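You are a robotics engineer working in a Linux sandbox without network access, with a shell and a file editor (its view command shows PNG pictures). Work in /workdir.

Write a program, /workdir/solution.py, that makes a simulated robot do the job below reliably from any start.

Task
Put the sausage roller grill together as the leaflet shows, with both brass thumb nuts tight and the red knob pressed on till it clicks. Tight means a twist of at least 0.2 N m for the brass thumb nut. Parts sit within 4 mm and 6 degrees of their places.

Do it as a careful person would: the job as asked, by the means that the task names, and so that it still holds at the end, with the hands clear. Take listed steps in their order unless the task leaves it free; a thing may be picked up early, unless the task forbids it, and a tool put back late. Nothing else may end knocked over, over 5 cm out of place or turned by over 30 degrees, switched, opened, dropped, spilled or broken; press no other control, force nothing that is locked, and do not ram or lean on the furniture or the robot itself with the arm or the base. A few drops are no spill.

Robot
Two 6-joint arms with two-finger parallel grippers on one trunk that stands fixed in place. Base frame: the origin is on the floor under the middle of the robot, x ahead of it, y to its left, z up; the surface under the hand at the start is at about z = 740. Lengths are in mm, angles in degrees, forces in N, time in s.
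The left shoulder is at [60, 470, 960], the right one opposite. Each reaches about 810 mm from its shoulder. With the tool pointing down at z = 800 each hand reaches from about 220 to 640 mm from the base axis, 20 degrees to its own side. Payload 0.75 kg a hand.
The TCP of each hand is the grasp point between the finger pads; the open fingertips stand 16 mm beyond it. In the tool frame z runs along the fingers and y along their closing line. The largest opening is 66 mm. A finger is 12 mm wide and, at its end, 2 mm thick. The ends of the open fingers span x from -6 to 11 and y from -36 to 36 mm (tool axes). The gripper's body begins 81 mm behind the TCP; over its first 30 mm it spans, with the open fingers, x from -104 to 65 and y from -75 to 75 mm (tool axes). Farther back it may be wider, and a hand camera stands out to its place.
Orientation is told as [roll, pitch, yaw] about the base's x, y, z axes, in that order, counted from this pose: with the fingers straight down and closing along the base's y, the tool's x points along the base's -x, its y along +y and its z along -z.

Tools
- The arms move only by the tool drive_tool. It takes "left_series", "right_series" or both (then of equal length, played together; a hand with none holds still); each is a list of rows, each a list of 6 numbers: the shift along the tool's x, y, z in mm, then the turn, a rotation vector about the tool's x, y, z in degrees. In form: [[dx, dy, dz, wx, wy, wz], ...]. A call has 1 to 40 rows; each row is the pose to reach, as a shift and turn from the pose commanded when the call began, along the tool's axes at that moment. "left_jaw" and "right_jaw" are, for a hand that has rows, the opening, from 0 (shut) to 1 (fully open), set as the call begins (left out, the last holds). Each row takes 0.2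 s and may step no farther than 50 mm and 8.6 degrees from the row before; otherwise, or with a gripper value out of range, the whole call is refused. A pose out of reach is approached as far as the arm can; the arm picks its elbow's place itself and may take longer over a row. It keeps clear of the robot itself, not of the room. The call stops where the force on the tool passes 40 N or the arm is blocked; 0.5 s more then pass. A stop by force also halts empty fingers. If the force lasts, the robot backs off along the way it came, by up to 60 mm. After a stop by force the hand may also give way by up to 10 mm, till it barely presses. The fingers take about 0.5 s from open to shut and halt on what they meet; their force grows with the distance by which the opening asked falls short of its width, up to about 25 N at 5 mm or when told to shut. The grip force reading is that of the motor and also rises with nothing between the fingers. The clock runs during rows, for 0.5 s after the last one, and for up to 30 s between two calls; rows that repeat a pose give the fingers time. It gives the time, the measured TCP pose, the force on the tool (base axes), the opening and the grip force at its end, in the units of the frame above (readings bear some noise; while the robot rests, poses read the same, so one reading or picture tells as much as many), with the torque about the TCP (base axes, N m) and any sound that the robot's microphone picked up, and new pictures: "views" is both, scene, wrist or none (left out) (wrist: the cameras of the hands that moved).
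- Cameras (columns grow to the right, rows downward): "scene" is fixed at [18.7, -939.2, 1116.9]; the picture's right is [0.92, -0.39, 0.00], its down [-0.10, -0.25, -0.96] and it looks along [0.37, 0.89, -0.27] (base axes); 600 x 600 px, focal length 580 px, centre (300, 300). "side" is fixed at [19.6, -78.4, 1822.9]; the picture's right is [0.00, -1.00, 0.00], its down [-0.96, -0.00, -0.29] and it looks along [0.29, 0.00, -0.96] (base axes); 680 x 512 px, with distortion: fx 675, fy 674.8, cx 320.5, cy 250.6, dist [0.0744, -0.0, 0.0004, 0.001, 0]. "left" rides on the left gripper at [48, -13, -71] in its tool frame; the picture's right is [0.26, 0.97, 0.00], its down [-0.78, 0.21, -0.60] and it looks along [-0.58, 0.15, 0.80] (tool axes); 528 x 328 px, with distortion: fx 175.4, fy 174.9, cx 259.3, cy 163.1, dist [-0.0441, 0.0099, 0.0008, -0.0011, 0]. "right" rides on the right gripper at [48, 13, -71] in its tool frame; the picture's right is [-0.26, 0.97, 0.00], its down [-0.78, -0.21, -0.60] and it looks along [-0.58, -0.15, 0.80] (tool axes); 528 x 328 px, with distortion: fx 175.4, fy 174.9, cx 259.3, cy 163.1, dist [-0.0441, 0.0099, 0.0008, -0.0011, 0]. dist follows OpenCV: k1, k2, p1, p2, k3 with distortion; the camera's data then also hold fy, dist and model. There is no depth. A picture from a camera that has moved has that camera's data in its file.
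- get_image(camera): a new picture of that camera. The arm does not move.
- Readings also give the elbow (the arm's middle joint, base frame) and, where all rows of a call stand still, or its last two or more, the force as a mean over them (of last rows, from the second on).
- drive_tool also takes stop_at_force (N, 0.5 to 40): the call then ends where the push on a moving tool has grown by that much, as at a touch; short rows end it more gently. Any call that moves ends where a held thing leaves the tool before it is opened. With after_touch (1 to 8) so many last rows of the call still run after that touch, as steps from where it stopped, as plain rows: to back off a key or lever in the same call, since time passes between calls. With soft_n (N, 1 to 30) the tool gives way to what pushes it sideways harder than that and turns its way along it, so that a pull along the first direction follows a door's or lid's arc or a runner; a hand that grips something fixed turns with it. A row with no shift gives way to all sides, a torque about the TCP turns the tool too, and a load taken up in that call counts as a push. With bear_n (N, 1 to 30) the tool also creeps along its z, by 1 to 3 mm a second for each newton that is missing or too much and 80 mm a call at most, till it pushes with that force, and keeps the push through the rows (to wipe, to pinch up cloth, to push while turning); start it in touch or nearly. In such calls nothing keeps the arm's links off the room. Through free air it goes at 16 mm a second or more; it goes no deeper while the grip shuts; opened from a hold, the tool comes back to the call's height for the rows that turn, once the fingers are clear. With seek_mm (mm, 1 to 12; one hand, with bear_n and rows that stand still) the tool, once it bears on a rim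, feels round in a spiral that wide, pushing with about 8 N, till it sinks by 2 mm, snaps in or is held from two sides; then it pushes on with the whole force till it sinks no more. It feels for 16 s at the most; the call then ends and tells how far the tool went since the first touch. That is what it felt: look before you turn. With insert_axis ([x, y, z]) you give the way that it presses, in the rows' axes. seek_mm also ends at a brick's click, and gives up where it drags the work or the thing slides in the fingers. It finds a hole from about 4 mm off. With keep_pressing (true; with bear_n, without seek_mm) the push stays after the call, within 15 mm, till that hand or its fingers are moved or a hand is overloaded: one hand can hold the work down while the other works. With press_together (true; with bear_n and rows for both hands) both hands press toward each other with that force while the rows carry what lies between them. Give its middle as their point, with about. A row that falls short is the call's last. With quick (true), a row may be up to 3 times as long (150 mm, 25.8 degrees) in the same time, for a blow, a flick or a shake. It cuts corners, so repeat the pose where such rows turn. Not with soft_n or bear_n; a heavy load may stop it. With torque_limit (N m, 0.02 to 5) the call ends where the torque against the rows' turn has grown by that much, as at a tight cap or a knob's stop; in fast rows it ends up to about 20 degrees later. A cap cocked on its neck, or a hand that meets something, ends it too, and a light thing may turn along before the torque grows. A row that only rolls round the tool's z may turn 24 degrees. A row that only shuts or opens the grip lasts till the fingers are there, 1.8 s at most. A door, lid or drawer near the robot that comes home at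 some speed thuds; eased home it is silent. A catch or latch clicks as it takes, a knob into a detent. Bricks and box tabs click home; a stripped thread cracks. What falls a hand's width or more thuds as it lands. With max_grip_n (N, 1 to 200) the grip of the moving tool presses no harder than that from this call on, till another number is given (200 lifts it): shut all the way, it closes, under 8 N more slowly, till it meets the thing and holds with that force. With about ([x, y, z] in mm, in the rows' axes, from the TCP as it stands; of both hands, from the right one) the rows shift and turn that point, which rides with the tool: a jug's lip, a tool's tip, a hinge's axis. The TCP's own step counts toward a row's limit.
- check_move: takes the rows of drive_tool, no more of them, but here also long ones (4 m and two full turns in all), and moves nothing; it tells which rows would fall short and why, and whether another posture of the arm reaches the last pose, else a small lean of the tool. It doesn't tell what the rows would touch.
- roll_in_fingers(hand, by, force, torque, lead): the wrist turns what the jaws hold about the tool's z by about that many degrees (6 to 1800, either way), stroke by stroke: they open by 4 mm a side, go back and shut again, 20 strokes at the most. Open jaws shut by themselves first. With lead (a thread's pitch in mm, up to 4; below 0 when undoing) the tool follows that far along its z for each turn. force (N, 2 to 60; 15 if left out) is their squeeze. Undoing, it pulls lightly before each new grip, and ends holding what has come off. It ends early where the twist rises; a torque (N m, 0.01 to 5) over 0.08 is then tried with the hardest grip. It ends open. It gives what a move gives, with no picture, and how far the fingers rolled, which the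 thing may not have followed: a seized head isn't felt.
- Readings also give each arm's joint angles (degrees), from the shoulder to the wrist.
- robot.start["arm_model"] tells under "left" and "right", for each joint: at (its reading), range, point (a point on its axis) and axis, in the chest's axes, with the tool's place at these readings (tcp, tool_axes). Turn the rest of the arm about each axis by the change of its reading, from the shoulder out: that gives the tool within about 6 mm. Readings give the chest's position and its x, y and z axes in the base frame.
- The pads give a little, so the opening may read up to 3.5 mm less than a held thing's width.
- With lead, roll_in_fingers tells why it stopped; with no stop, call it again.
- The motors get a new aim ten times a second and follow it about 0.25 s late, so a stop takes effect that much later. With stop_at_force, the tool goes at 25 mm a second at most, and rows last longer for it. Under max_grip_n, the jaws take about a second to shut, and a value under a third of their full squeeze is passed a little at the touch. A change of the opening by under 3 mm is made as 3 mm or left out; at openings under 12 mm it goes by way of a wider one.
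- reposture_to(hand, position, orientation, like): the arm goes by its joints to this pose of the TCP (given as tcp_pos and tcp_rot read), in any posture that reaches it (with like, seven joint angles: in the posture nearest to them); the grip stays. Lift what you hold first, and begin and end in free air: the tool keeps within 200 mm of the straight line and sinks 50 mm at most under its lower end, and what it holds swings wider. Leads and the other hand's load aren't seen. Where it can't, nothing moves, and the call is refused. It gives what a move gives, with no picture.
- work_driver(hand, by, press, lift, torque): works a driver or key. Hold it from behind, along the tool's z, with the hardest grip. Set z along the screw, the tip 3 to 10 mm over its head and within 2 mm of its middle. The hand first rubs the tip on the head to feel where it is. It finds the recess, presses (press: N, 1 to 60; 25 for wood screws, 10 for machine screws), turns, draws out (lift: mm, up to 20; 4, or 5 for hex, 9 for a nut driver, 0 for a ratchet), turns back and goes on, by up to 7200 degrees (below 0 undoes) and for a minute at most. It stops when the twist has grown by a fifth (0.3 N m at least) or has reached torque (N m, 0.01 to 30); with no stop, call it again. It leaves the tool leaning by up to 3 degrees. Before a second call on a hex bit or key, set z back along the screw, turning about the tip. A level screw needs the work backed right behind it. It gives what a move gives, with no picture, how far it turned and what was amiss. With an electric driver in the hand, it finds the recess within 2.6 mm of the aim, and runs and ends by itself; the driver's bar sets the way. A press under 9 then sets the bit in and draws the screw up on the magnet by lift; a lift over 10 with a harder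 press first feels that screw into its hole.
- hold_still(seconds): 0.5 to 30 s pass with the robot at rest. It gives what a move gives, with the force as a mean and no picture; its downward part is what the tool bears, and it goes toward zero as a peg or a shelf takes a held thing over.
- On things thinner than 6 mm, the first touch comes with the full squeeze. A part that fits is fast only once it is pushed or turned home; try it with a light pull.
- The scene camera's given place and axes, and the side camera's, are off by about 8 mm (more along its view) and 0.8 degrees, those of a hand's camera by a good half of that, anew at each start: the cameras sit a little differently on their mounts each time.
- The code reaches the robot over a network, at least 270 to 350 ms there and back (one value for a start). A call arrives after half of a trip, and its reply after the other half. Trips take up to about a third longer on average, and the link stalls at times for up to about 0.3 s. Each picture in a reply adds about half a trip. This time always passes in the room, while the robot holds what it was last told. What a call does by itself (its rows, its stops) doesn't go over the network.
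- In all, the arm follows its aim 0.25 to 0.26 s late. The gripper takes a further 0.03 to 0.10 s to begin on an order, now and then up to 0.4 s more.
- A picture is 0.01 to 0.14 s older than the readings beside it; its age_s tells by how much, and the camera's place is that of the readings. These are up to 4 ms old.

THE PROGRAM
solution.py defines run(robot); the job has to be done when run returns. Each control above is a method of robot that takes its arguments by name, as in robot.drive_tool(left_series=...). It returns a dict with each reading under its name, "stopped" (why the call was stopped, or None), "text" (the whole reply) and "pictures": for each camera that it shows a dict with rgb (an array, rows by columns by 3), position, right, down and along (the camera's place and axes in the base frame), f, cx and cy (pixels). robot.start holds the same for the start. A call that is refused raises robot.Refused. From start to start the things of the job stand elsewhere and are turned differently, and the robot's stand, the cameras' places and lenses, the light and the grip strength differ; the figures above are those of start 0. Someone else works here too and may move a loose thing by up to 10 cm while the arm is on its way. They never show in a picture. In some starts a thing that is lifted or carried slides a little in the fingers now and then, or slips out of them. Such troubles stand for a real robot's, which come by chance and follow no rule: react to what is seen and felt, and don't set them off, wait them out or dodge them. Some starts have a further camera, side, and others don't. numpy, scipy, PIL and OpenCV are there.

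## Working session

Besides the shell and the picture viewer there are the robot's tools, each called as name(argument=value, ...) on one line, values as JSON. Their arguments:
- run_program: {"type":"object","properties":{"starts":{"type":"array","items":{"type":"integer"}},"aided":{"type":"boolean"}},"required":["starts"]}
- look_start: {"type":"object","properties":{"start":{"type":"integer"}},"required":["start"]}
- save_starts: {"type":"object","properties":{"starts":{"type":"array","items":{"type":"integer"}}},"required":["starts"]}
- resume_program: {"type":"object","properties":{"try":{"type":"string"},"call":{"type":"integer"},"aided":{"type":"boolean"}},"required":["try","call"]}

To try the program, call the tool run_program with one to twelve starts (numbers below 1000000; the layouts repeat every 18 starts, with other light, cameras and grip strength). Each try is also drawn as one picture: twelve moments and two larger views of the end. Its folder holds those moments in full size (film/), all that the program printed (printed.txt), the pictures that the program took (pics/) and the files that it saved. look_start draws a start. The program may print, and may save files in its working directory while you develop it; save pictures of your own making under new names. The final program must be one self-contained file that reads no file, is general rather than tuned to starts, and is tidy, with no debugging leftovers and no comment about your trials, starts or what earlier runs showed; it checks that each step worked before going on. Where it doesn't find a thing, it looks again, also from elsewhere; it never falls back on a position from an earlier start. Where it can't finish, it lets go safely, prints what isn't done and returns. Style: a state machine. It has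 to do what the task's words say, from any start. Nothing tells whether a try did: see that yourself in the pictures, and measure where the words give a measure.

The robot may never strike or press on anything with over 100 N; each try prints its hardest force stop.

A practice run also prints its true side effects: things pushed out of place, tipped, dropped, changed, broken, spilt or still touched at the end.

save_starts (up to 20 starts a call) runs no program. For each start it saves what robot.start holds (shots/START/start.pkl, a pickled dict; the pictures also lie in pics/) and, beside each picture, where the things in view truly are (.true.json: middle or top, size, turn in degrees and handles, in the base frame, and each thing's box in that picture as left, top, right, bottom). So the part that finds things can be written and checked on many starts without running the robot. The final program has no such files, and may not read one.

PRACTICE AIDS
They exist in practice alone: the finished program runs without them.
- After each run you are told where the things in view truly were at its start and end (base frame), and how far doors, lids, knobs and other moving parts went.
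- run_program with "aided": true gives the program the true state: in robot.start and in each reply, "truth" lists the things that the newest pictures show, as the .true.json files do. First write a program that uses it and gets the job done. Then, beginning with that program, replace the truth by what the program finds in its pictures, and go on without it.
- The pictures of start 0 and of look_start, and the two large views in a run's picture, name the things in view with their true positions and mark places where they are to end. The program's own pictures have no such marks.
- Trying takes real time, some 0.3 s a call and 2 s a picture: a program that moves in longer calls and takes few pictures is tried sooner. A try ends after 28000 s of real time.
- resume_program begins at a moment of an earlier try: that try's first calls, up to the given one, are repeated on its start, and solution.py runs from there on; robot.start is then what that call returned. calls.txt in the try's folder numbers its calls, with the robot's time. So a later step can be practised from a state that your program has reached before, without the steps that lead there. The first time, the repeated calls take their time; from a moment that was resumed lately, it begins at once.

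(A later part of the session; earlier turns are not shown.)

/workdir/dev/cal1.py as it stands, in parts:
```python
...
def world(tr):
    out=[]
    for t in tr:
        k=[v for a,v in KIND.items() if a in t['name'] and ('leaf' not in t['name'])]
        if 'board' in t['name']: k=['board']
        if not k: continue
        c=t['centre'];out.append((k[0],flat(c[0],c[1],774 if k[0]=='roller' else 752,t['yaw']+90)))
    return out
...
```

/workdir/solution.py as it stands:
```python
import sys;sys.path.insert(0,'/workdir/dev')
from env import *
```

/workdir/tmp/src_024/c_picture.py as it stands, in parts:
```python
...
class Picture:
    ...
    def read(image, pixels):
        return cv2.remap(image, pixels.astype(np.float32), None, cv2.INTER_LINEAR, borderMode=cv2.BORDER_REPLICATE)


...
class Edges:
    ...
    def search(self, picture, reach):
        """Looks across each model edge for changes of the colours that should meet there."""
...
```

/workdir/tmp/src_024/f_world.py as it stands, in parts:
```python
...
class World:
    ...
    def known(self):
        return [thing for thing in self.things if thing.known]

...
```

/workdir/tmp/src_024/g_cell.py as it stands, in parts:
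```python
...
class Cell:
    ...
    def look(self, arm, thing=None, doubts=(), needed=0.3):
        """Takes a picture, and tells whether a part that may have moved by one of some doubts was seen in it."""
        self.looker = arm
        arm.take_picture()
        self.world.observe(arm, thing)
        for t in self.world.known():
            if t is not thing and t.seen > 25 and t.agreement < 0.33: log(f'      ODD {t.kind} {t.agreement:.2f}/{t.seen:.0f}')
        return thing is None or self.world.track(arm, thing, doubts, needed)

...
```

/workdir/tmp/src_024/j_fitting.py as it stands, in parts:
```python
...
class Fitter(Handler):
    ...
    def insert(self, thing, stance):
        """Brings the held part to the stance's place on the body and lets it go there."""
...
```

```bash
cd /workdir; cat src/j_fitting.py src/k_machine.py; cat dev/env.py dev/rp.py dev/calls.py dev/pics.py dev/t7.py
```

```text
# ---------------------------------------------------------------- fitting parts to the body

# For each kind: the room to lift it, the spare opening to let it go, the heights of the rims that it has to pass,
# the points on it that have to be in line there, and the play that they have along the body's axes.
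Fit = collections.namedtuple("Fit", "lift spare rims points play")
FITS = {"pan": Fit(70, 6, (WALL_TOP, LIP_TOP), rectangle((94, 77)), (1.6, 1.0, 3.0)),
        "roller": Fit(42, 4, (WALL_TOP + 10.5,), (-78 * Y, 78 * Y), (1.8, 0.7, 3.0)),
        "bar": Fit(32, 8, (STUD_TOP, PIN_TOP), (-STUD_X * X, STUD_X * X), (0.8, 0.8, 3.0)),
        "nut": Fit(14, 8, (STUD_TOP,), (0 * X,), (0.6, 0.6, 2.2)),
        "knob": Fit(18, 7, (SPINDLE[2],), (0 * X,), (0.6, 0.6, 2.2))}
NUDGES = [0 * X, 0 * X] + [heading(angle) for angle in (90, 270, 0, 180)]
JUST_LET_GO = ((1, 1, 2.5, 1, 1, 0.7), (4, 4, 8, 4, 4, 3))
PITCH, THREAD = 1.0, 6.5
SNUG, FIRM, TIGHT = 0.15, 0.26, 0.36


class Fitter(Handler):
    """Lowers parts into their places, and makes them fast."""

    def tool_for(self, thing, place):
        """The pose of the tool that has the part in it at a place on the body."""
        return self.body.pose @ place @ inverse(thing.local)

    def misses(self, thing, place):
        """How far the part's leading points are from where they would be at a place, along the body's axes."""
        points = FITS[thing.kind].points
        return apply(inverse(self.body.pose) @ thing.pose, points) - apply(place, points)

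    def sits(self, thing, place, within):
        """Whether a part is within so much of a place on the body, whichever way round it lies."""
        if thing.kind != "roller" and angle_between(thing.pose[:3, 2], self.body.pose[:3, 2]) > 5:
            return False
        return any((np.abs(self.misses(thing, place @ symmetry)) < within).all() for symmetry in SYMMETRIES[thing.kind])

    def arrive(self, thing, place):
        """Brings the held part to a pose high over the body, and sees the body past it."""
        arm = thing.holder
        self.travel(arm, self.tool_for(thing, place))
        self.check_load(thing)
        aside = 25 * unit(arm.pose[:3, 1] * (1, 1, 0))
        for side in (1, -1):
            pose = shifted(self.tool_for(thing, place), side * aside + 8 * Z)
            if self.body.seen < 45 and arm.margin(pose) > 2:
                arm.move(pose, speed=0.5)
                self.look(arm)
                log('  aside', side, f'{self.body.agreement:.2f}/{self.body.seen:.0f}')
        if self.body.seen > 40 and self.body.agreement < 0.33:
            raise Trouble("the body has been moved")

    def steer(self, thing, place):
        """Brings the held part to a pose over the body, by sight."""
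        arm, fit = thing.holder, FITS[thing.kind]
        arm.move(self.tool_for(thing, place), speed=0.25)
        for _ in range(3):
            arm.settle(self.tool_for(thing, place), fit.play, apply(thing.local, fit.points), self.body.pose[:3, :3], 3)
            self.check_load(thing)
            log('  steer', self.misses(thing, place).round(1).tolist(), f'{self.body.agreement:.2f}/{self.body.seen:.0f}')
            if np.linalg.norm(self.misses(thing, place) / fit.play, axis=1).max() < 1.6:
                return

    def pass_rim(self, thing, place, rim):
        """Lowers the held part past a rim; where it lands on it, lifts it and tries a little aside."""
        arm, height = thing.holder, rim - place[2, 3]
        for nudge in NUDGES:
            tool = self.tool_for(thing, place)
            if arm.margin(tool) < 0 or self.clearance(arm, tool, arm.opening, [thing]) < -2.5:
                raise Trouble(f"the {thing.kind} lies too badly in the fingers")
            self.steer(thing, shifted(place, nudge + (height + 3.5) * Z))
            arm.wiggle(self.tool_for(thing, shifted(place, nudge + max(height - 8, min(height - 6.5, -1.5)) * Z)))
            self.check_load(thing)
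            log('  lowered', (self.misses(thing, place) - height * Z).round(1).tolist(), arm.force)
            if self.misses(thing, place)[:, 2].max() < height - 2.5:
                return
            arm.move(shifted(arm.pose, 10 * Z), speed=0.25)
        raise Trouble(f"the {thing.kind} would not go in")

    def insert(self, thing, stance):
        """Brings the held part to the stance's place on the body and lets it go there."""
        arm, fit, place = thing.holder, FITS[thing.kind], stance.place
        self.arrive(thing, shifted(place, (fit.rims[0] + 26 - place[2, 3]) * Z))
        for rim in fit.rims:
            self.pass_rim(thing, place, rim)
        if self.misses(thing, place)[:, 2].max() > 1.5:
            arm.move(self.tool_for(thing, shifted(place, -1 * Z)), speed=0.15)
        log('  down', self.misses(thing, place).round(1).tolist(), arm.force)
        self.let_go(thing, gape(stance.grip, fit.spare), self.body)
        return self.look(arm, thing, JUST_LET_GO, 0.42)

    def poke(self, thing, pose):
        """Brings the shut fingers to where they can push a part, and gives the arm."""
        planner = Planner(self, thing)
        stance = planner.best(planner.offers(POKES[thing.kind]), pose, 10)
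        if not stance.arm:
            raise Trouble(f"the {thing.kind} cannot be reached for pushing")
        arm, tool = stance.arm, inverse(pose) @ stance.place @ stance.grip.pose
        log('poke', arm.name, angle_between(stance.grip.pose[:3, 2], -Z), stance.grip.pose[:3, 3])
        self.travel(arm, thing.pose @ tool @ frame(-STANDOFF * Z), jaw=0)
        self.look(arm)
        arm.move(thing.pose @ tool, speed=0.25)
        arm.settle(thing.pose @ tool, within=(1.2, 1.2, 1.5), tries=3)
        return arm

    def slide_home(self, pan, seat):
        """Pushes the pan along the bay up to the lip."""
        arm, ahead = self.poke(pan, self.body.pose @ seat), self.body.pose[:3, 0]
        gaps = (gap_between(arm.outfit(shifted(arm.pose, step * ahead)), [(pan.shape, pan.pose)]) for step in range(30))
        free = next((step for step, gap in enumerate(gaps) if gap < 0.5), 0)
        start, way = arm.pose, -self.misses(pan, seat)[:, 0].mean()
        arm.move(shifted(start, (free + way + 1) * ahead), speed=0.15)
        pushed = np.clip((arm.pose - start)[:3, 3] @ ahead - free, 0, way)
        log('  pushed', free, way, pushed, arm.force)
        arm.move(shifted(arm.pose, -5 * ahead), shifted(arm.pose, -5 * ahead) @ frame(-STANDOFF * Z), speed=0.5)
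        self.world.put(pan, shifted(pan.local, pushed * X), (3, 1, 0.3, 0.2, 0.2, 0.5), self.body)
        return self.look(arm, pan, JUST_LET_GO, 0.42)

    def press(self, knob):
        """Presses the knob down with the fingertips, and tells whether it has clicked or bears the hardest push."""
        arm = self.poke(knob, knob.pose)
        before = arm.pose
        for push in (24, 30):
            arm.grip(0, rows=16, bear_n=push, insert_axis=(arm.reading[:3, :3].T @ -Z).tolist())
            log('  pressed', difference(arm.pose, before).round(1), arm.force, arm.sounds)
            if self.clicked():
                break
        borne = arm.force[2]
        arm.move(shifted(arm.pose, 6 * Z), before @ frame(-STANDOFF * Z), speed=0.5)
        self.look(arm, knob, JUST_LET_GO)
        return self.clicked() or borne > 25

    def clicked(self):
        return any(re.search("snap|click", sound) for sound in self.sounds)

    def screw(self, nut, seat):
        """Turns a nut down its stud, stroke by stroke, and tells whether it got tight."""
        arm, grip, first, last = Planner(self, nut).strokes(self.body.pose @ seat)
        log('strokes', arm.name, angle_between(grip.pose[:3, 2], -Z), first, last)

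        def tool(angle, height):
            return self.body.pose @ seat @ flat(0, 0, height, angle) @ grip.pose

        def angle_now():
            middle = (first + last) / 2
            return middle + wrap(yaw_of(inverse(tool(middle, 0) @ inverse(grip.pose)) @ arm.pose @ inverse(grip.pose)))

        def arc(end, height, lead=0.0):
            arm.begin()
            angles = np.linspace(angle_now(), end, int(abs(end - angle_now()) / 8) + 2)
            return [arm.solve(tool(angle, height + lead * (angle - angles[0]) / 360)) for angle in angles[1:]]

        def tighten(height):
            """Turns on in small steps for as long as the nut resists, and tells whether it is tight."""
            twists = []
            for angle in np.arange(angle_now() - 4, last - 1, -4):
                arm.follow([arm.solve(tool(angle, height))] * 2)
                twists.append(arm.torque @ arm.reading[:3, 2] / grip.pose[2, 2])
                log(f'    tighten {angle:.0f}', difference(arm.pose, tool(angle, height)).round(1), arm.force, arm.torque, round(twists[-1], 2), arm.opening)
                if twists[-1] > TIGHT or sum(twist > FIRM for twist in twists) > 2:
                    return True
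                if len(twists) > 2 and max(twists[-3:]) < 0.7 * SNUG:
                    break
            return False

        self.travel(arm, tool(first, THREAD) @ frame(-STANDOFF * Z), jaw=38)
        self.look(arm, nut, JUST_LET_GO)
        arm.move(tool(first, self.misses(nut, seat)[0, 2]), speed=0.25)
        turned, tight = 0, False
        while not tight and turned < 360 * (THREAD / PITCH + 3):
            self.look(arm, nut, [(0.1, 0.1, 0.8, 0.2, 0.2, 0)])
            height = float(np.clip(self.misses(nut, seat)[0, 2], 0, THREAD + 2))
            arm.settle(tool(first, height), within=(0.7, 0.7, 1.5), tries=3)
            arm.grip(0, rows=4)
            if abs(arm.opening - grip.width) > 3:
                raise Trouble("the grip on the nut missed")
            for _ in range(6):
                free = arm.follow(arc(last, height, PITCH), torque_limit=SNUG)
                log(f'  stroke h {height:.1f} {nut.agreement:.2f} w {arm.opening} to {angle_now():.0f}', difference(arm.pose, tool(angle_now(), height))[:3].round(1), arm.force, arm.torque, round(arm.torque @ arm.reading[:3, 2] / grip.pose[2, 2], 2))
                tight = not free and tighten(height)
                if free or tight or angle_now() < last + 12:
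                    break
            turned += first - last
            height = max(0, height - PITCH * (first - angle_now()) / 360)
            self.world.put(nut, shifted(seat, height * Z), (0.3, 0.3, 0.5, 0.5, 0.5, 0.1), self.body)
            arm.grip(38)
            if not tight:
                arm.follow(arc(first, height))
        arm.move(arm.pose @ frame(-STANDOFF * Z), speed=0.5)
        self.look(arm, nut, JUST_LET_GO)
        return tight


# ---------------------------------------------------------------- the state machine

# A step of the leaflet: the part's seat on the body, the (cost, shift) pairs at which it may be let go,
# and how far from its seat, along the body's axes, a part may be that only needs pushing or turning home.
Step = collections.namedtuple("Step", "name kind seat releases slack")
KNOB_SEAT, SEATED, MOST_TRIES = 61.5, (3.0, 3.0, 2.8), 8


def leaflet(back_first):
    pan = frame((-1, BAY_MIDDLE, BAY_FLOOR))
    yield Step("the pan", "pan", pan, ((0, -1.5 * X), (2, -29 * X), (3, -59 * X)), (70, 5, 4))
    for number, x in enumerate(SLOTS[::-1] if back_first else SLOTS, 1):
        yield Step(f"roller {number}", "roller", frame((x, BAY_MIDDLE, SLOT_BOTTOM + PIN_RADIUS)), ((0, 0 * X),), SEATED)
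    for number, y in enumerate(WALLS, 1):
        yield Step(f"bar {number}", "bar", frame((0, y, WALL_TOP)), ((0, 0 * X),), SEATED)
    for number, y in enumerate(WALLS, 1):
        yield Step(f"nut {number}", "nut", frame((-STUD_X, y, WALL_TOP + BAR_HEIGHT)), ((0, THREAD * Z),), (2.5, 2.5, 10.5))
    yield Step("the knob", "knob", frame((*SPINDLE[:2], KNOB_SEAT)), ((0, 1.5 * Z), (2, 7.5 * Z)), (2.5, 2.5, 10))


class Assembly(Fitter):
    """Each state is a method that gives the next state."""

    def __init__(self, robot):
        super().__init__(robot)
        self.refused, self.steps, self.fitted = robot.Refused, list(leaflet(True)), []
        self.thing, self.stance, self.trouble = None, None, None
        self.tries, self.detours = 0, 0

    @property
    def step(self):
        return self.steps[0]

    def run(self):
        state = self.take_stock
        while state:
            log('==', state.__name__, self.steps[:1] and self.step.name, self.left.reply['t'], 'call', self.left.robot.n)
            try:
                state = state()
            except (Trouble, self.refused) as trouble:
                print(f"Trouble in {state.__name__}: {trouble}")
                log(f"TROUBLE in {state.__name__}: {trouble}")
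                self.trouble, self.tries = trouble, self.tries + 1
                save(self.left.robot, f'trouble{self.left.robot.n}', self)
                state = self.recover if self.tries < MOST_TRIES else self.withdraw if self.tries < MOST_TRIES + 3 else self.report

    def take_stock(self):
        self.survey()
        self.steps = list(leaflet(self.body.pose[:2, 0] @ (1, 0.5) > 0))
        if ONLY: self.steps = [s for s in self.steps if s.name in ONLY or s.kind in ONLY]
        return self.choose

    def choose(self):
        """Takes on the next step, with the nearest part that can be brought to its place."""
        self.thing, self.tries, self.detours = None, 0, 0
        if self.steps: save(self.left.robot, self.step.name.replace(' ', ''), self)
        return self.fetch if self.steps else self.withdraw

    def fetch(self):
        fit, seat = FITS[self.step.kind], self.body.pose @ self.step.seat
        loose = [thing for thing in self.world.all(self.step.kind) if thing not in self.fitted]
        goals = [(cost, self.body.pose @ shifted(self.step.seat, shift)) for cost, shift in self.step.releases]
        for self.thing in sorted(loose, key=lambda thing: (thing is not self.thing, norm(thing.position - seat[:3, 3]))):
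            if not self.thing.known:
                self.locate(self.thing)
            plan = Planner(self, self.thing).plan(goals, fit.lift, fit.spare, 3 + 8 * self.detours)
            if plan:
                break
        else:
            raise Trouble(f"no way was found to bring {self.step.name} to its place")
        pick, *changes, place = plan
        log('plan', [(s.arm.name[0], round(angle_between((s.place @ s.grip.pose)[:3, 2], -Z)), s.grip.pose[:3, 3].round().tolist()) for s in plan if s])
        self.stance = place and place._replace(place=inverse(self.body.pose) @ place.place)
        self.pick(self.thing, pick)
        if not place:
            self.detours += 1
            self.put_down(self.thing, *changes)
            return self.fetch
        if changes:
            self.hand_over(self.thing, *changes)
        return self.fit

    def fit(self):
        thing = self.thing
        self.sounds.clear()
        seen = self.insert(thing, self.stance)
        log('  released', seen, self.misses(thing, self.stance.place).round(1).tolist())
        if not (seen and self.sits(thing, self.step.seat, self.step.slack)):
            self.confirm(thing, JUST_LET_GO)
            log('  confirmed', self.misses(thing, self.stance.place).round(1).tolist())
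            if not self.sits(thing, self.step.seat, self.step.slack):
                raise Trouble(f"{self.step.name} is not in its place")
        save(self.left.robot, self.step.name.replace(' ', '') + 'in', self)
        return self.fasten

    def fasten(self):
        thing, seat = self.thing, self.step.seat
        if thing.kind == "pan" and not self.sits(thing, seat, (2.5, 5, 4)):
            self.slide_home(thing, seat)
        if thing.kind == "nut" and not self.screw(thing, seat):
            raise Trouble(f"{self.step.name} did not get tight")
        if thing.kind == "knob" and not self.press(thing):
            raise Trouble("the knob did not click")
        return self.check

    def check(self):
        thing, seat = self.thing, self.step.seat
        if not self.sits(thing, seat, SEATED):
            self.confirm(thing, JUST_LET_GO)
        log('  checked', (thing.local[:3, 3] - seat[:3, 3]).round(1))
        if not self.sits(thing, seat, SEATED):
            raise Trouble(f"{self.step.name} is not home")
        print(f"Done: {self.steps.pop(0).name}")
        self.fitted.append(thing)
        return self.choose

    def free_hands(self):
        """Gets both hands clear, and puts down what one still carries."""
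        for arm in self.arms:
            load = self.load(arm)
            if load and (isinstance(self.trouble, Dropped) or arm.opening < arm.gripped - 5):
                self.world.attach(load, None)
                load.known = False
        for arm in sorted(self.arms, key=lambda arm: bool(self.load(arm))):
            self.back_off(arm)
            load = self.load(arm)
            if load:
                stance = Planner(self, load).set_aside(arm)
                if not stance.arm:
                    raise Trouble(f"there is no room to put the {load.kind} down")
                self.put_down(load, stance)

    def recover(self):
        """After a trouble: sees anew where the body and the part are, and goes on from there."""
        self.free_hands()
        if not all(thing.met for thing in self.world.things):
            return self.take_stock
        self.confirm(self.body)
        if not self.thing:
            return self.fetch if self.steps else self.withdraw
        if self.thing.holder is self.cradle:
            self.confirm(self.cradle)
        self.confirm(self.thing, JUST_LET_GO if self.thing.holder is self.body else MAY_HAVE_MOVED)
        if self.sits(self.thing, self.step.seat, self.step.slack):
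            self.world.attach(self.thing, self.body)
            return self.fasten
        return self.fetch

    def withdraw(self):
        if self.steps:
            self.free_hands()
        for arm in self.arms:
            self.park(arm)
        return self.report

    def report(self):
        print("Not done: " + ", ".join(step.name for step in self.steps) if self.steps else "The grill is put together.")


def run(robot):
    Assembly(robot).run()
import sys,glob,pickle,time,os
sys.path[:0]=['/workdir','/workdir/dev']
from base0 import load,Rec,pose as read_pose,down
from zoom import zoom,sheet
for f in sorted(glob.glob('/workdir/src/[a-z]_*.py')): exec(compile(open(f).read(),f,'exec'))
np.set_printoptions(precision=2,suppress=True,linewidth=200)
def draw(pic,E,s=2,im=None):
    if im is None: im=cv2.resize(np.clip(pic.rgb,0,255).astype(np.uint8)[...,::-1],None,fx=s,fy=s,interpolation=cv2.INTER_CUBIC)
    if E is None: return im
    w=getattr(E,'weight',np.ones(len(E.pixels)))
    for p,n,ww,t in zip(E.pixels,E.normals,w,E.telling):
        q=(p+.5)*s-.5;d=np.array([-n[1],n[0]])*s*.8
        cv2.line(im,tuple(((q-d)*8).astype(int)),tuple(((q+d)*8).astype(int)),((0,255,0) if t else (255,255,0)) if ww>.4 else (0,0,255),1,cv2.LINE_AA,3)
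    return im
def log(*a):
    with open('log.txt' if '/runs/' in os.getcwd() else '/dev/stdout','a') as f: print(*a,file=f)
SHOTS=[]
def snap(C,A,tag='',s=1.0):
    W=C.world;E,_=W.edges(A,W.known());E.search(A.picture,4);E.weight=E.weigh(np.zeros(len(E.points)),1.)[0]
    im=draw(A.picture,E,s);cv2.putText(im,tag,(4,int(320*s)),0,.5,(0,255,255));SHOTS.append(im)
    for i in range(0,len(SHOTS),9): sheet(SHOTS[i:i+9],f'sheet{i//9}.png',3)
class Done(Exception): pass
class Replay:
    """replays a log; raises Done at its end or at call `upto`"""
    Refused=type('Refused',(Exception,),{})
    def __init__(s,run,upto=10**9): s.L=load(glob.glob(f'/workdir/runs/{run}*/log.pkl')[0]);s.start=s.L[0][2];s.i=0;s.upto=upto
    def __getattr__(s,n):
        def f(**k):
            s.i+=1
            if s.i>=min(len(s.L),s.upto+1) or s.L[s.i][0]!=n: raise Done(f'{s.i} {n}')
            return s.L[s.i][2]
        return f
class Rec:
    def __init__(s,robot,n=0):
        s.r=robot;s.start=robot.start;s.Refused=robot.Refused;s.n=n;s.f=open('log.pkl','wb');pickle.dump(('start',{},robot.start),s.f)
    def __getattr__(s,n):
        def f(**k):
            s.n+=1;r=getattr(s.r,n)(**k);pickle.dump((n,k,r),s.f);s.f.flush();return r
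        return f
def _shared():
    d={('S',k):v for k,v in SHAPES.items()}
    return d
def _pic(d): return Picture(d)
_init=Picture.__init__
def _keep(s,d): _init(s,d);s.data=d
Picture.__init__=_keep;Picture.__reduce__=lambda s:(_pic,(s.data,))
def save(robot,tag,obj):
    ids={id(v):k for k,v in _shared().items()};ids[id(robot)]='robot'
    class P(pickle.Pickler):
        def persistent_id(s,o): return ids.get(id(o))
    with open(f'cp_{tag}.pkl','wb') as f: P(f).dump((robot.n,obj))
    log('checkpoint',tag,'call',robot.n)
def resume(robot,run,tag):
    sh=_shared();sh['robot']=robot
    class U(pickle.Unpickler):
        def persistent_load(s,k): return sh[k]
        def find_class(s,m,n): return getattr(robot,'Refused',KeyError) if n=='Refused' else super().find_class(m,n)
    n,obj=U(open(glob.glob(f'/workdir/runs/{run}*/cp_{tag}.pkl')[0],'rb')).load()
    if robot is not None: robot.n=n
    return obj
def extra(reply): return [l.strip() for l in reply['text'].split('\n') if l.strip() and not l.strip().startswith(('left_','right_','t:','chest'))]
ONLY=[]
def run(robot): Assembly(Rec(robot)).run()
def go_on(robot,run,tag,state,patch=None):
    robot=Rec(robot);A=resume(robot,run,tag)
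    if patch: patch(A)
    A.take_stock=getattr(A,state);A.run()
# usage: rp.py run checkpoint state cols scale call...   replays with the present code, drawing the model on some pictures
from env import *
import env
def replay(run,tag,state,upto,hook=None,patch=None):
    R=Replay(run,upto);A=resume(R,run,tag);R.i=R.n
    class N:
        def __get__(s,o,t): return o.i
        def __set__(s,o,v): pass
    Replay.n=N()
    env.save=lambda *a:None
    ol=Cell.look
    def look(s,arm,*a,**k):
        r=ol(s,arm,*a,**k)
        if hook: hook(s,arm,R.i)
        return r
    Cell.look=look;A.take_stock=getattr(A,state)
    if patch: patch(A)
    try: A.run()
    except Done as e: print('end',e)
    Cell.look=ol
    return A
def overlay(C,arm,s):
    W=C.world;E,_=W.edges(arm,W.known());E.search(arm.picture,4);E.weight=E.weigh(np.zeros(len(E.points)),1.)[0]
    return draw(arm.picture,E,s)
if __name__=='__main__':
    run,tag,state,cols,s,*calls=sys.argv[1:];calls=sorted(map(int,calls));ims=[];s=float(s);last=calls[-1]+12
    env.log=lambda *a:None
    def hook(C,arm,i):
        if calls and i>=calls[0]:
            calls.pop(0);im=overlay(C,arm,s);cv2.putText(im,str(i),(4,im.shape[0]-6),0,.6,(0,255,255),2);ims.append(im)
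    replay(run,tag,state,last,hook);sheet(ims,'/workdir/tmp/a.png',int(cols))
# usage: calls.py run from to  -> readings per call
from env import *
L=load(glob.glob(f'/workdir/runs/{sys.argv[1]}*/log.pkl')[0])
class R: start=L[0][2]
arms={h:Arm(R,h,[]) for h in('left','right')}
f=lambda v,n=1:' '.join(f'{x:.{n}f}' for x in v)
for i in range(int(sys.argv[2]),int(sys.argv[3])+1):
    n,k,r=L[i]
    if n=='get_image': print(i,'pic',k['camera']);continue
    h='left' if 'left_series' in k else 'right';A=arms[h];A.take(r);rows=k[h+'_series']
    print(i,h[0],len(rows),'row',f(rows[-1]),'| p',f(A.reading[:3,3]),'| q',f(A.joints),'| F',f(A.force),'| w',A.opening,{a:b for a,b in k.items() if 'series' not in a and 'jaw' not in a} or '',(r['stopped'] or '')[:70])
# usage: pics.py run cols scale call...
from env import *
L=load(glob.glob(f'/workdir/runs/{sys.argv[1]}*/log.pkl')[0]);ims=[];s=float(sys.argv[3])
for i in map(int,sys.argv[4:]):
    while L[i][0]!='get_image': i+=1
    im=np.asarray(list(L[i][2]['pictures'].values())[0]['rgb'])[...,2::-1].astype(np.uint8);im=cv2.resize(im,None,fx=s,fy=s,interpolation=cv2.INTER_CUBIC)
    cv2.putText(im,str(i),(4,im.shape[0]-6),0,.6,(0,255,255),2);ims.append(im)
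sheet(ims,'/workdir/tmp/a.png',int(sys.argv[2]))
# offline planning on true layouts
from env import *
from lst import truth
def fake(s):
    class R: start=pickle.load(open(f'/workdir/shots/{s}/start.pkl','rb'))
    C=Cell(R);W=C.world;tr=truth(s);used=set()
    for t in W.things:
        c=[x for x in tr if {'roller':'steel'}.get(t.kind,t.kind) in x['name'] and id(x) not in used][0];used.add(id(c))
        P=flat(*c['centre'][:2],752,c['yaw']+90)
        if t.kind=='pan': P=P@frame(11.8*X)
        if t.kind=='roller': P=P@frame(21.5*Z)
        if t.kind=='nut' and c['tilt']: P=W.lying('nut',*c['centre'][:2],turn({2:-60,3:-90,7:0,16:-90}[s]*Z)@turn(c['tilt']*X))
        W.put(t,P,np.ones(6))
    return C
def desc(st):
    if st is None: return '.'
    T=st.place@st.grip.pose
    return f"{st.arm.name[0]}{angle_between(T[:3,2],-Z):.0f}"
if __name__=='__main__':
  for s in map(int,sys.argv[1:]):
    C=fake(s);W=C.world;B=C.body.pose;out=f'{s}:';t0=time.time()
    slots=sorted(SLOTS,key=lambda x:-x*np.sign(B[:2,0]@(1,.5)))
    jobs=[(W.all('pan')[0],[(0,(-2.5,32.5,46)),(2,(-30,32.5,46)),(3,(-60,32.5,46))],70,6)]+[(r,[(0,(x,32.5,83.5))],42,4) for r,x in zip(W.all('roller'),slots)]+[(b,[(0,(0,y,108))],32,8) for b,y in zip(W.all('bar'),WALLS)]+[(b,[(0,(-90,y,126))],14,8) for b,y in zip(W.all('nut'),WALLS)]+[(W.all('knob')[0],[(0,(-45.3,-95,63)),(2,(-45.3,-95,69))],18,7)]
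    for t,gs,lift,spare in jobs:
        P=Planner(C,t)
        try:
            out+=f' {t.kind[:2]}:'
            for _ in range(3):
                pl=P.plan([(c,B@frame(g)) for c,g in gs],lift,spare,3+8*_);out+='>'.join(map(desc,pl))
                if pl[-1]: break
                W.put(t,pl[1].place,np.ones(6))
            if t.kind in('pan','knob'): out+=f'{(inverse(B)@pl[-1].place)[(0,2)[t.kind=="knob"],3]:+.0f}w{pl[-1].grip.width:.0f}c{pl[-1].grip.cost:.0f}'
        except Trouble: out+='NONE'
        g=gs[0][1]
        if t.kind in POKES: st=P.best(P.offers(POKES[t.kind]),B@frame(g),10,0);out+='!'+(desc(st) if st.arm else 'NONE')
        if t.kind=='nut': g=(*g[:2],118.5);a,gr,hi,lo=P.strokes(B@frame(g));out+=f'@{a.name[0]}{angle_between(gr.pose[:3,2],-Z):.0f}/{hi-lo}'
        W.put(t,B@frame(g),np.ones(6))
    print(out,round(time.time()-t0),flush=True)
```

View /workdir/start0/pics/000_side.png

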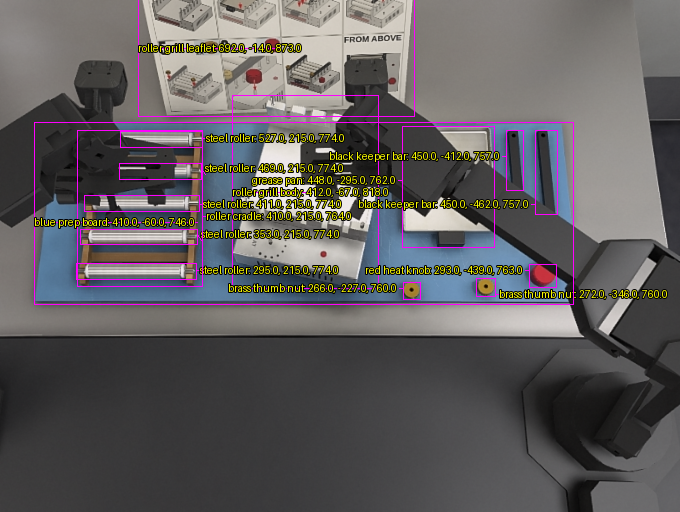

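```bash
cd /workdir; cat > build.py <<'EOF'
"""concatenate src/*.py into solution.py without the development lines"""
import ast,glob,re,sys
src=''.join(open(f).read() for f in sorted(glob.glob('/workdir/src/[a-z]_*.py')))
out=[]
for line in src.split('\n'):
    if re.search(r'\blog\(|\bsave\(|\bONLY\b|last_edges|# DEV',line): continue
    out.append(line)
text='\n'.join(out)
ast.parse(text)
open(sys.argv[1] if len(sys.argv)>1 else '/workdir/solution.py','w').write(text)
print(len(out),'lines')
EOF
cat > stub.sh <<'EOF'
printf "import sys;sys.path.insert(0,'/workdir/dev')\nfrom env import *\n" > /workdir/solution.py
EOF
python - <<'EOF'
import re
p='/workdir/src/g_cell.py';s=open(p).read()
s=s.replace("        for t in self.world.known():\n","        for t in self.world.known():  # DEV\n");open(p,'w').write(s)
EOF
python build.py tmp/sol.py; python -m pyflakes tmp/sol.py 2>&1 | head; sed -n 330,420p runs/024_start45/log.txt | cut -c1-220
```

```text
1837 lines
python3.13: No module named pyflakes
      track bar 1 0.79/102 39.2 [-0.3 -0.  -0.   0.5  0.1 -0.2]
  steer [[-0.3, -1.0, 0.7], [-0.3, -0.6, -0.1]] 0.70/124
      track bar 0 0.80/108 42.5 [-0.  -0.  -0.   0.4 -0.  -0.2]
      track bar 1 0.80/107 42.4 [-0.2 -0.   0.1  0.4 -0.  -0.3]
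  lowered [[0.5, -0.5, -7.1], [0.5, -0.6, -7.0]] [1.4 0.2 0.3]
  down [[0.2, 0.2, 0.2], [0.2, 0.5, 0.7]] [4.  6.  3.7]
      track bar 0 0.58/138 23.9 [-0.2  0.7  0.2 -0.   0.5 -0.2]
      track bar 1 0.63/138 31.2 [ 0.2  1.1  2.8  0.4  2.7 -0.6]
  released True [[0.5, 2.2, 7.3], [0.3, 0.7, -0.7]]
      track bar 0 0.67/76 18.0 [ 0.2 -0.9 -2.9  1.5 -1.1  0.4]
      track bar 1 0.66/77 19.0 [-0.2 -1.3 -2.1  3.  -0.8  0.6]
  confirmed [[0.7, 0.5, 2.7], [0.6, 0.6, -1.9]]
checkpoint bar1in call 349
== fasten bar 1 632.1 call 349
== check bar 1 632.1 call 349
  checked [0.7 0.6 0.4]
== choose bar 2 632.1 call 349
checkpoint bar2 call 349
== fetch bar 2 632.1 call 349
plan [('r', 20, [47.0, 0.0, 17.0]), ('r', 20, [47.0, 0.0, 17.0]), ('l', 30, [29.0, 0.0, 16.0]), ('l', 30, [29.0, 0.0, 16.0])]
      track bar 0 0.79/146 56.8 [ 0.1  0.7  0.1 -0.   0.   0.1]
      track bar 1 0.79/146 57.1 [0.1 0.7 0.  0.  0.  0.1]
      track bar 0 0.78/171 65.0 [ 0.1 -0.2  0.   0.  -0.  -0. ]
  gripped bar 14.8 [ 0.3 -0.4 -0.3 -0.   0.2  0.3]
      track bar 0 0.78/171 64.0 [ 0.3  0.2 -0.5  0.3  0.5  0.7]
      track bar 1 0.79/172 64.6 [ 0.6  0.3 -1.2  0.5  1.1  0.8]
      track bar 0 0.78/155 58.8 [ 0.3 -0.  -0.6  0.3  0.6 -0. ]
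      track bar 1 0.79/156 60.2 [ 0.3 -0.  -1.4  0.3  1.3  0. ]
      track bar 0 0.68/146 40.5 [-0.5 -0.   0.3  0.2 -0.4 -0.2]
      track bar 1 0.69/144 41.4 [-0.9 -0.   0.4  0.2 -0.2 -0.2]
      track bar 0 0.76/144 51.4 [-0.  -0.   0.2  0.2 -0.6 -0. ]
  gripped bar 14.8 [ 0.5 -0.6  0.7 -0.1 -0.   0. ]
      track bar 0 0.75/126 43.9 [ 0.1  0.1 -0.6  0.1  0.1  0.1]
      track bar 1 0.76/125 45.4 [ 0.   0.  -1.3  0.   0.8 -0.1]
== fit bar 2 687.5 call 374
      ODD body 0.14/89
      ODD bar 0.12/90
      track bar 0 0.36/128 -14.7 [-0.2  0.1  0.  -0.4  4.2  0.8]
      track bar 1 0.70/121 31.3 [-1.7  0.  -5.2 -0.4 11.2  0.4]
TROUBLE in fit: the body has been moved
checkpoint trouble377 call 377
== recover bar 2 698.3 call 377
      track bar 0 0.73/115 37.6 [ 0.5  0.   0.5  0.1 -0.6 -0.1]
      track bar 1 0.80/116 44.8 [ 6.3  0.   2.4  0.1 -0.  -0.2]
      ODD cradle 0.08/120
      track bar 0 0.77/155 57.6 [-0.5  0.2  0.   0.   0.   0.1]
      track bar 1 0.77/155 57.2 [-0.8  0.3  0.   0.  -0.   0.1]
      ODD bar 0.12/119
      track body 0 0.14/188 None [0. 0. 0. 0. 0. 0.]
      track body 1 0.14/212 None [0. 0. 0. 0. 0. 0.]
      ODD pan 0.03/55
      ODD bar 0.07/127
      ODD roller 0.19/36
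      ODD roller 0.22/27
      ODD roller 0.13/34
      ODD pan 0.03/58
      ODD bar 0.09/106
      ODD roller 0.21/26
      ODD roller 0.11/32
      ODD pan 0.05/43
      ODD bar 0.15/68
      ODD roller 0.13/38
      ODD roller 0.19/35
      ODD roller 0.15/40
      ODD pan 0.08/29
      ODD bar 0.09/84
      ODD roller 0.13/28
      ODD roller 0.17/46
      ODD roller 0.18/40
      ODD roller 0.15/52
      ODD bar 0.15/76
      ODD pan 0.09/54
      ODD pan 0.02/93
      ODD roller 0.18/41
      ODD roller 0.21/39
      ODD pan 0.01/50
      ODD bar 0.03/47
      ODD pan 0.06/42
      ODD pan 0.09/48
      ODD pan 0.12/43
      ODD bar 0.09/105
      ODD roller 0.13/57
      ODD roller 0.21/30
      ODD roller 0.17/53
      ODD pan 0.01/98
      ODD bar 0.08/179
      ODD roller 0.21/49
      ODD roller 0.16/48
      ODD pan 0.06/38
      ODD bar 0.09/73
      ODD roller 0.14/26
```

```bash
cd /workdir; export OMP_NUM_THREADS=1 OPENBLAS_NUM_THREADS=1; python dev/calls.py 024_start45 340 378 | cut -c1-200; cat runs/024_start45/printed.txt | tail -30; ls runs/024_start45 runs/024_start45/film
```

```text
340 r 2 row 13.0 -5.0 20.6 1.8 1.8 -0.7 | p 519.2 -60.1 898.5 | q 47.0 59.0 -52.3 -17.6 68.3 52.4 | F 3.4 4.2 2.1 | w 14.8  
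341 pic right
342 r 24 row 4.3 -0.3 11.0 -0.2 -0.3 0.1 | p 520.1 -59.7 887.6 | q 46.9 59.2 -50.6 -17.7 65.9 53.3 | F 1.4 0.2 0.3 | w 14.8  
343 pic right
344 r 2 row 3.8 1.3 7.2 -0.7 0.1 0.1 | p 519.7 -58.8 881.0 | q 46.9 59.3 -49.4 -17.7 64.3 53.6 | F 4.0 6.0 3.7 | w 14.8  
345 r 3 row 0.0 0.0 0.0 0.0 0.0 0.0 | p 519.6 -59.4 879.2 | q 46.9 59.4 -49.2 -17.8 64.1 53.6 | F 3.8 3.2 1.9 | w 24.0  
346 r 3 row -6.7 1.7 -61.2 -1.1 -1.0 0.3 | p 502.9 -59.1 922.9 | q 48.2 54.1 -47.8 -17.8 67.8 53.8 | F 10.6 12.3 0.4 | w 24.0  
347 pic right
348 r 6 row -37.3 -51.1 -154.9 -8.0 7.8 -13.3 | p 476.3 -117.7 1075.3 | q 41.5 40.7 -55.2 -3.4 88.4 27.6 | F 0.5 0.1 -4.3 | w 66.0  
349 pic right
350 r 30 row 133.9 -308.9 226.0 4.6 16.6 -168.7 | p 486.9 -403.6 811.3 | q 11.0 32.0 15.4 -11.5 23.5 -160.6 | F 2.8 0.1 3.4 | w 28.8  
351 pic right
352 r 3 row 5.4 0.4 30.6 -0.1 0.7 -0.3 | p 495.1 -405.7 782.0 | q 10.6 37.3 14.0 -14.4 19.8 -158.2 | F -6.6 -1.8 4.0 | w 28.8  
353 pic right
354 r 4 row 3.1 -0.9 15.6 0.4 0.2 -0.3 | p 504.8 -405.7 768.2 | q 10.2 40.4 12.0 -14.5 18.1 -158.9 | F -7.9 -1.2 4.7 | w 28.8  
355 r 2 row 2.0 -3.0 -8.3 0.2 0.7 -0.3 | p 505.1 -404.0 768.7 | q 10.4 40.3 12.1 -14.2 17.9 -158.9 | F 8.0 2.5 -5.0 | w 28.8  
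356 r 2 row -1.3 3.5 -0.2 -0.2 -0.2 0.4 | p 503.3 -404.7 768.3 | q 10.3 40.2 12.4 -14.0 17.9 -159.1 | F 7.0 2.4 -5.7 | w 28.8  
357 r 4 row 0.0 0.0 0.0 0.0 0.0 0.0 | p 502.9 -405.2 768.6 | q 10.1 40.1 12.4 -12.7 18.0 -160.8 | F 2.9 0.4 -0.4 | w 14.8  
358 r 3 row 14.8 1.2 -29.3 -0.2 0.4 0.1 | p 502.0 -406.9 795.8 | q 10.1 36.0 12.4 -11.5 22.3 -161.7 | F -0.8 -0.3 -6.2 | w 14.8  
359 pic right
360 l 16 row -153.2 -235.6 6.4 25.5 23.2 -92.0 | p 406.1 164.5 1025.6 | q -30.4 23.7 -16.3 -27.4 74.0 -102.6 | F -6.8 4.8 -1.4 | w 39.2  
361 r 36 row 1.8 -223.4 -161.9 17.4 16.0 -151.2 | p 443.7 -184.7 950.3 | q 35.0 26.4 -8.4 4.9 55.6 55.8 | F -7.0 -5.4 -2.1 | w 14.8  
362 r 12 row 80.2 51.1 -1.7 3.5 7.0 77.2 | p 387.6 -106.9 959.8 | q 44.6 28.6 -13.4 9.4 59.8 140.1 | F -5.9 -6.3 -1.1 | w 14.8  
363 r 3 row 65.3 -9.4 20.0 -0.4 0.5 0.3 | p 389.3 -36.4 960.4 | q 50.5 38.6 -29.2 7.1 64.0 147.7 | F -6.1 -8.4 -2.6 | w 14.8  
364 pic right
365 l 5 row 76.1 -14.9 77.9 0.1 -0.3 -0.2 | p 403.1 57.0 997.3 | q -41.9 36.3 -29.9 -24.7 69.1 -114.7 | F -0.3 0.0 2.5 | w 39.2  
366 pic left
367 l 3 row 2.2 -1.3 30.1 0.2 0.7 0.2 | p 405.6 40.9 970.8 | q -42.9 39.5 -29.9 -25.8 65.3 -113.6 | F 0.7 0.3 2.8 | w 39.2  
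368 pic left
369 l 3 row 1.0 3.7 13.5 -0.1 0.5 -0.3 | p 401.7 34.8 960.1 | q -43.6 40.0 -28.5 -26.4 63.0 -113.4 | F 0.9 -1.4 3.7 | w 39.2  
370 l 4 row 0.0 0.0 0.0 0.0 0.0 0.0 | p 401.6 34.4 959.4 | q -43.7 40.1 -28.5 -26.5 63.0 -113.4 | F 0.3 0.5 4.0 | w 14.8  
371 r 3 row 0.0 0.0 0.0 0.0 0.0 0.0 | p 390.9 -35.8 960.6 | q 50.4 38.9 -29.8 7.1 64.3 147.8 | F -6.9 -7.8 -1.1 | w 32.0  
372 r 6 row -89.4 21.1 -114.1 -0.4 0.0 0.1 | p 387.6 -155.9 1036.9 | q 39.8 19.4 -15.3 9.6 70.8 137.7 | F 7.1 6.3 3.1 | w 32.0  
373 pic left
374 r 18 row -253.4 -10.1 -82.8 22.6 -12.4 -112.8 | p 332.6 -415.5 1040.4 | q 13.8 -4.0 8.9 -3.4 85.0 0.2 | F 6.3 1.8 1.8 | w 32.0  
375 l 36 row -80.5 -62.8 -12.1 46.9 13.3 -123.4 | p 477.1 96.8 926.1 | q -47.8 41.8 -26.0 20.6 56.3 87.9 | F 0.4 1.2 0.3 | w 15.2  
376 l 7 row 11.9 2.4 6.5 0.7 6.2 37.8 | p 490.5 101.0 930.9 | q -48.5 41.9 -25.1 28.6 54.4 120.1 | F 0.7 -1.0 3.3 | w 15.2  
377 pic left
378 r 3 row 0.0 0.0 0.0 0.0 0.0 0.0 | p 330.4 -417.0 1039.2 | q 13.6 -4.4 9.4 -3.5 85.0 -0.2 | F 3.4 0.6 0.3 | w 40.0  
Trouble in check: the pan is not home
Done: the pan
Trouble in fit: roller 1 is not in its place
Trouble in fetch: the grip on the roller missed
Done: roller 1
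Done: roller 2
Done: roller 3
Done: roller 4
Trouble in fit: the body has been moved
Done: roller 5
Done: bar 1
Trouble in fit: the body has been moved
Trouble in recover: the body was not found
Trouble in recover: the body was not found
Trouble in recover: the body was not found
Trouble in recover: the body was not found
Trouble in recover: the body was not found
Trouble in recover: the body was not found
Trouble in recover: the body was not found
Not done: bar 2, nut 1, nut 2, the knob
runs/024_start45:
calls.txt
cp_bar1.pkl
cp_bar1in.pkl
cp_bar2.pkl
cp_roller1.pkl
cp_roller1in.pkl
cp_roller2.pkl
cp_roller2in.pkl
cp_roller3.pkl
cp_roller3in.pkl
cp_roller4.pkl
cp_roller4in.pkl
cp_roller5.pkl
cp_roller5in.pkl
cp_thepan.pkl
cp_thepanin.pkl
cp_trouble137.pkl
cp_trouble153.pkl
cp_trouble276.pkl
cp_trouble377.pkl
cp_trouble443.pkl
cp_trouble501.pkl
cp_trouble559.pkl
cp_trouble617.pkl
cp_trouble675.pkl
cp_trouble733.pkl
cp_trouble791.pkl
cp_trouble88.pkl
film
film.png
log.pkl
log.txt
pics
printed.txt
solution.py

runs/024_start45/film:
00_0s.png
01_56s.png
02_98s.png
03_166s.png
04_265s.png
05_369s.png
06_573s.png
07_755s.png
08_935s.png
09_1161s.png
10_1362s.png
11_1594s.png
```

```bash
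cd /workdir; export OMP_NUM_THREADS=1 OPENBLAS_NUM_THREADS=1; python dev/pics.py 024_start45 3 0.8 346 349 351 358 364 369 374 377 385
```

```text
(no output)
```

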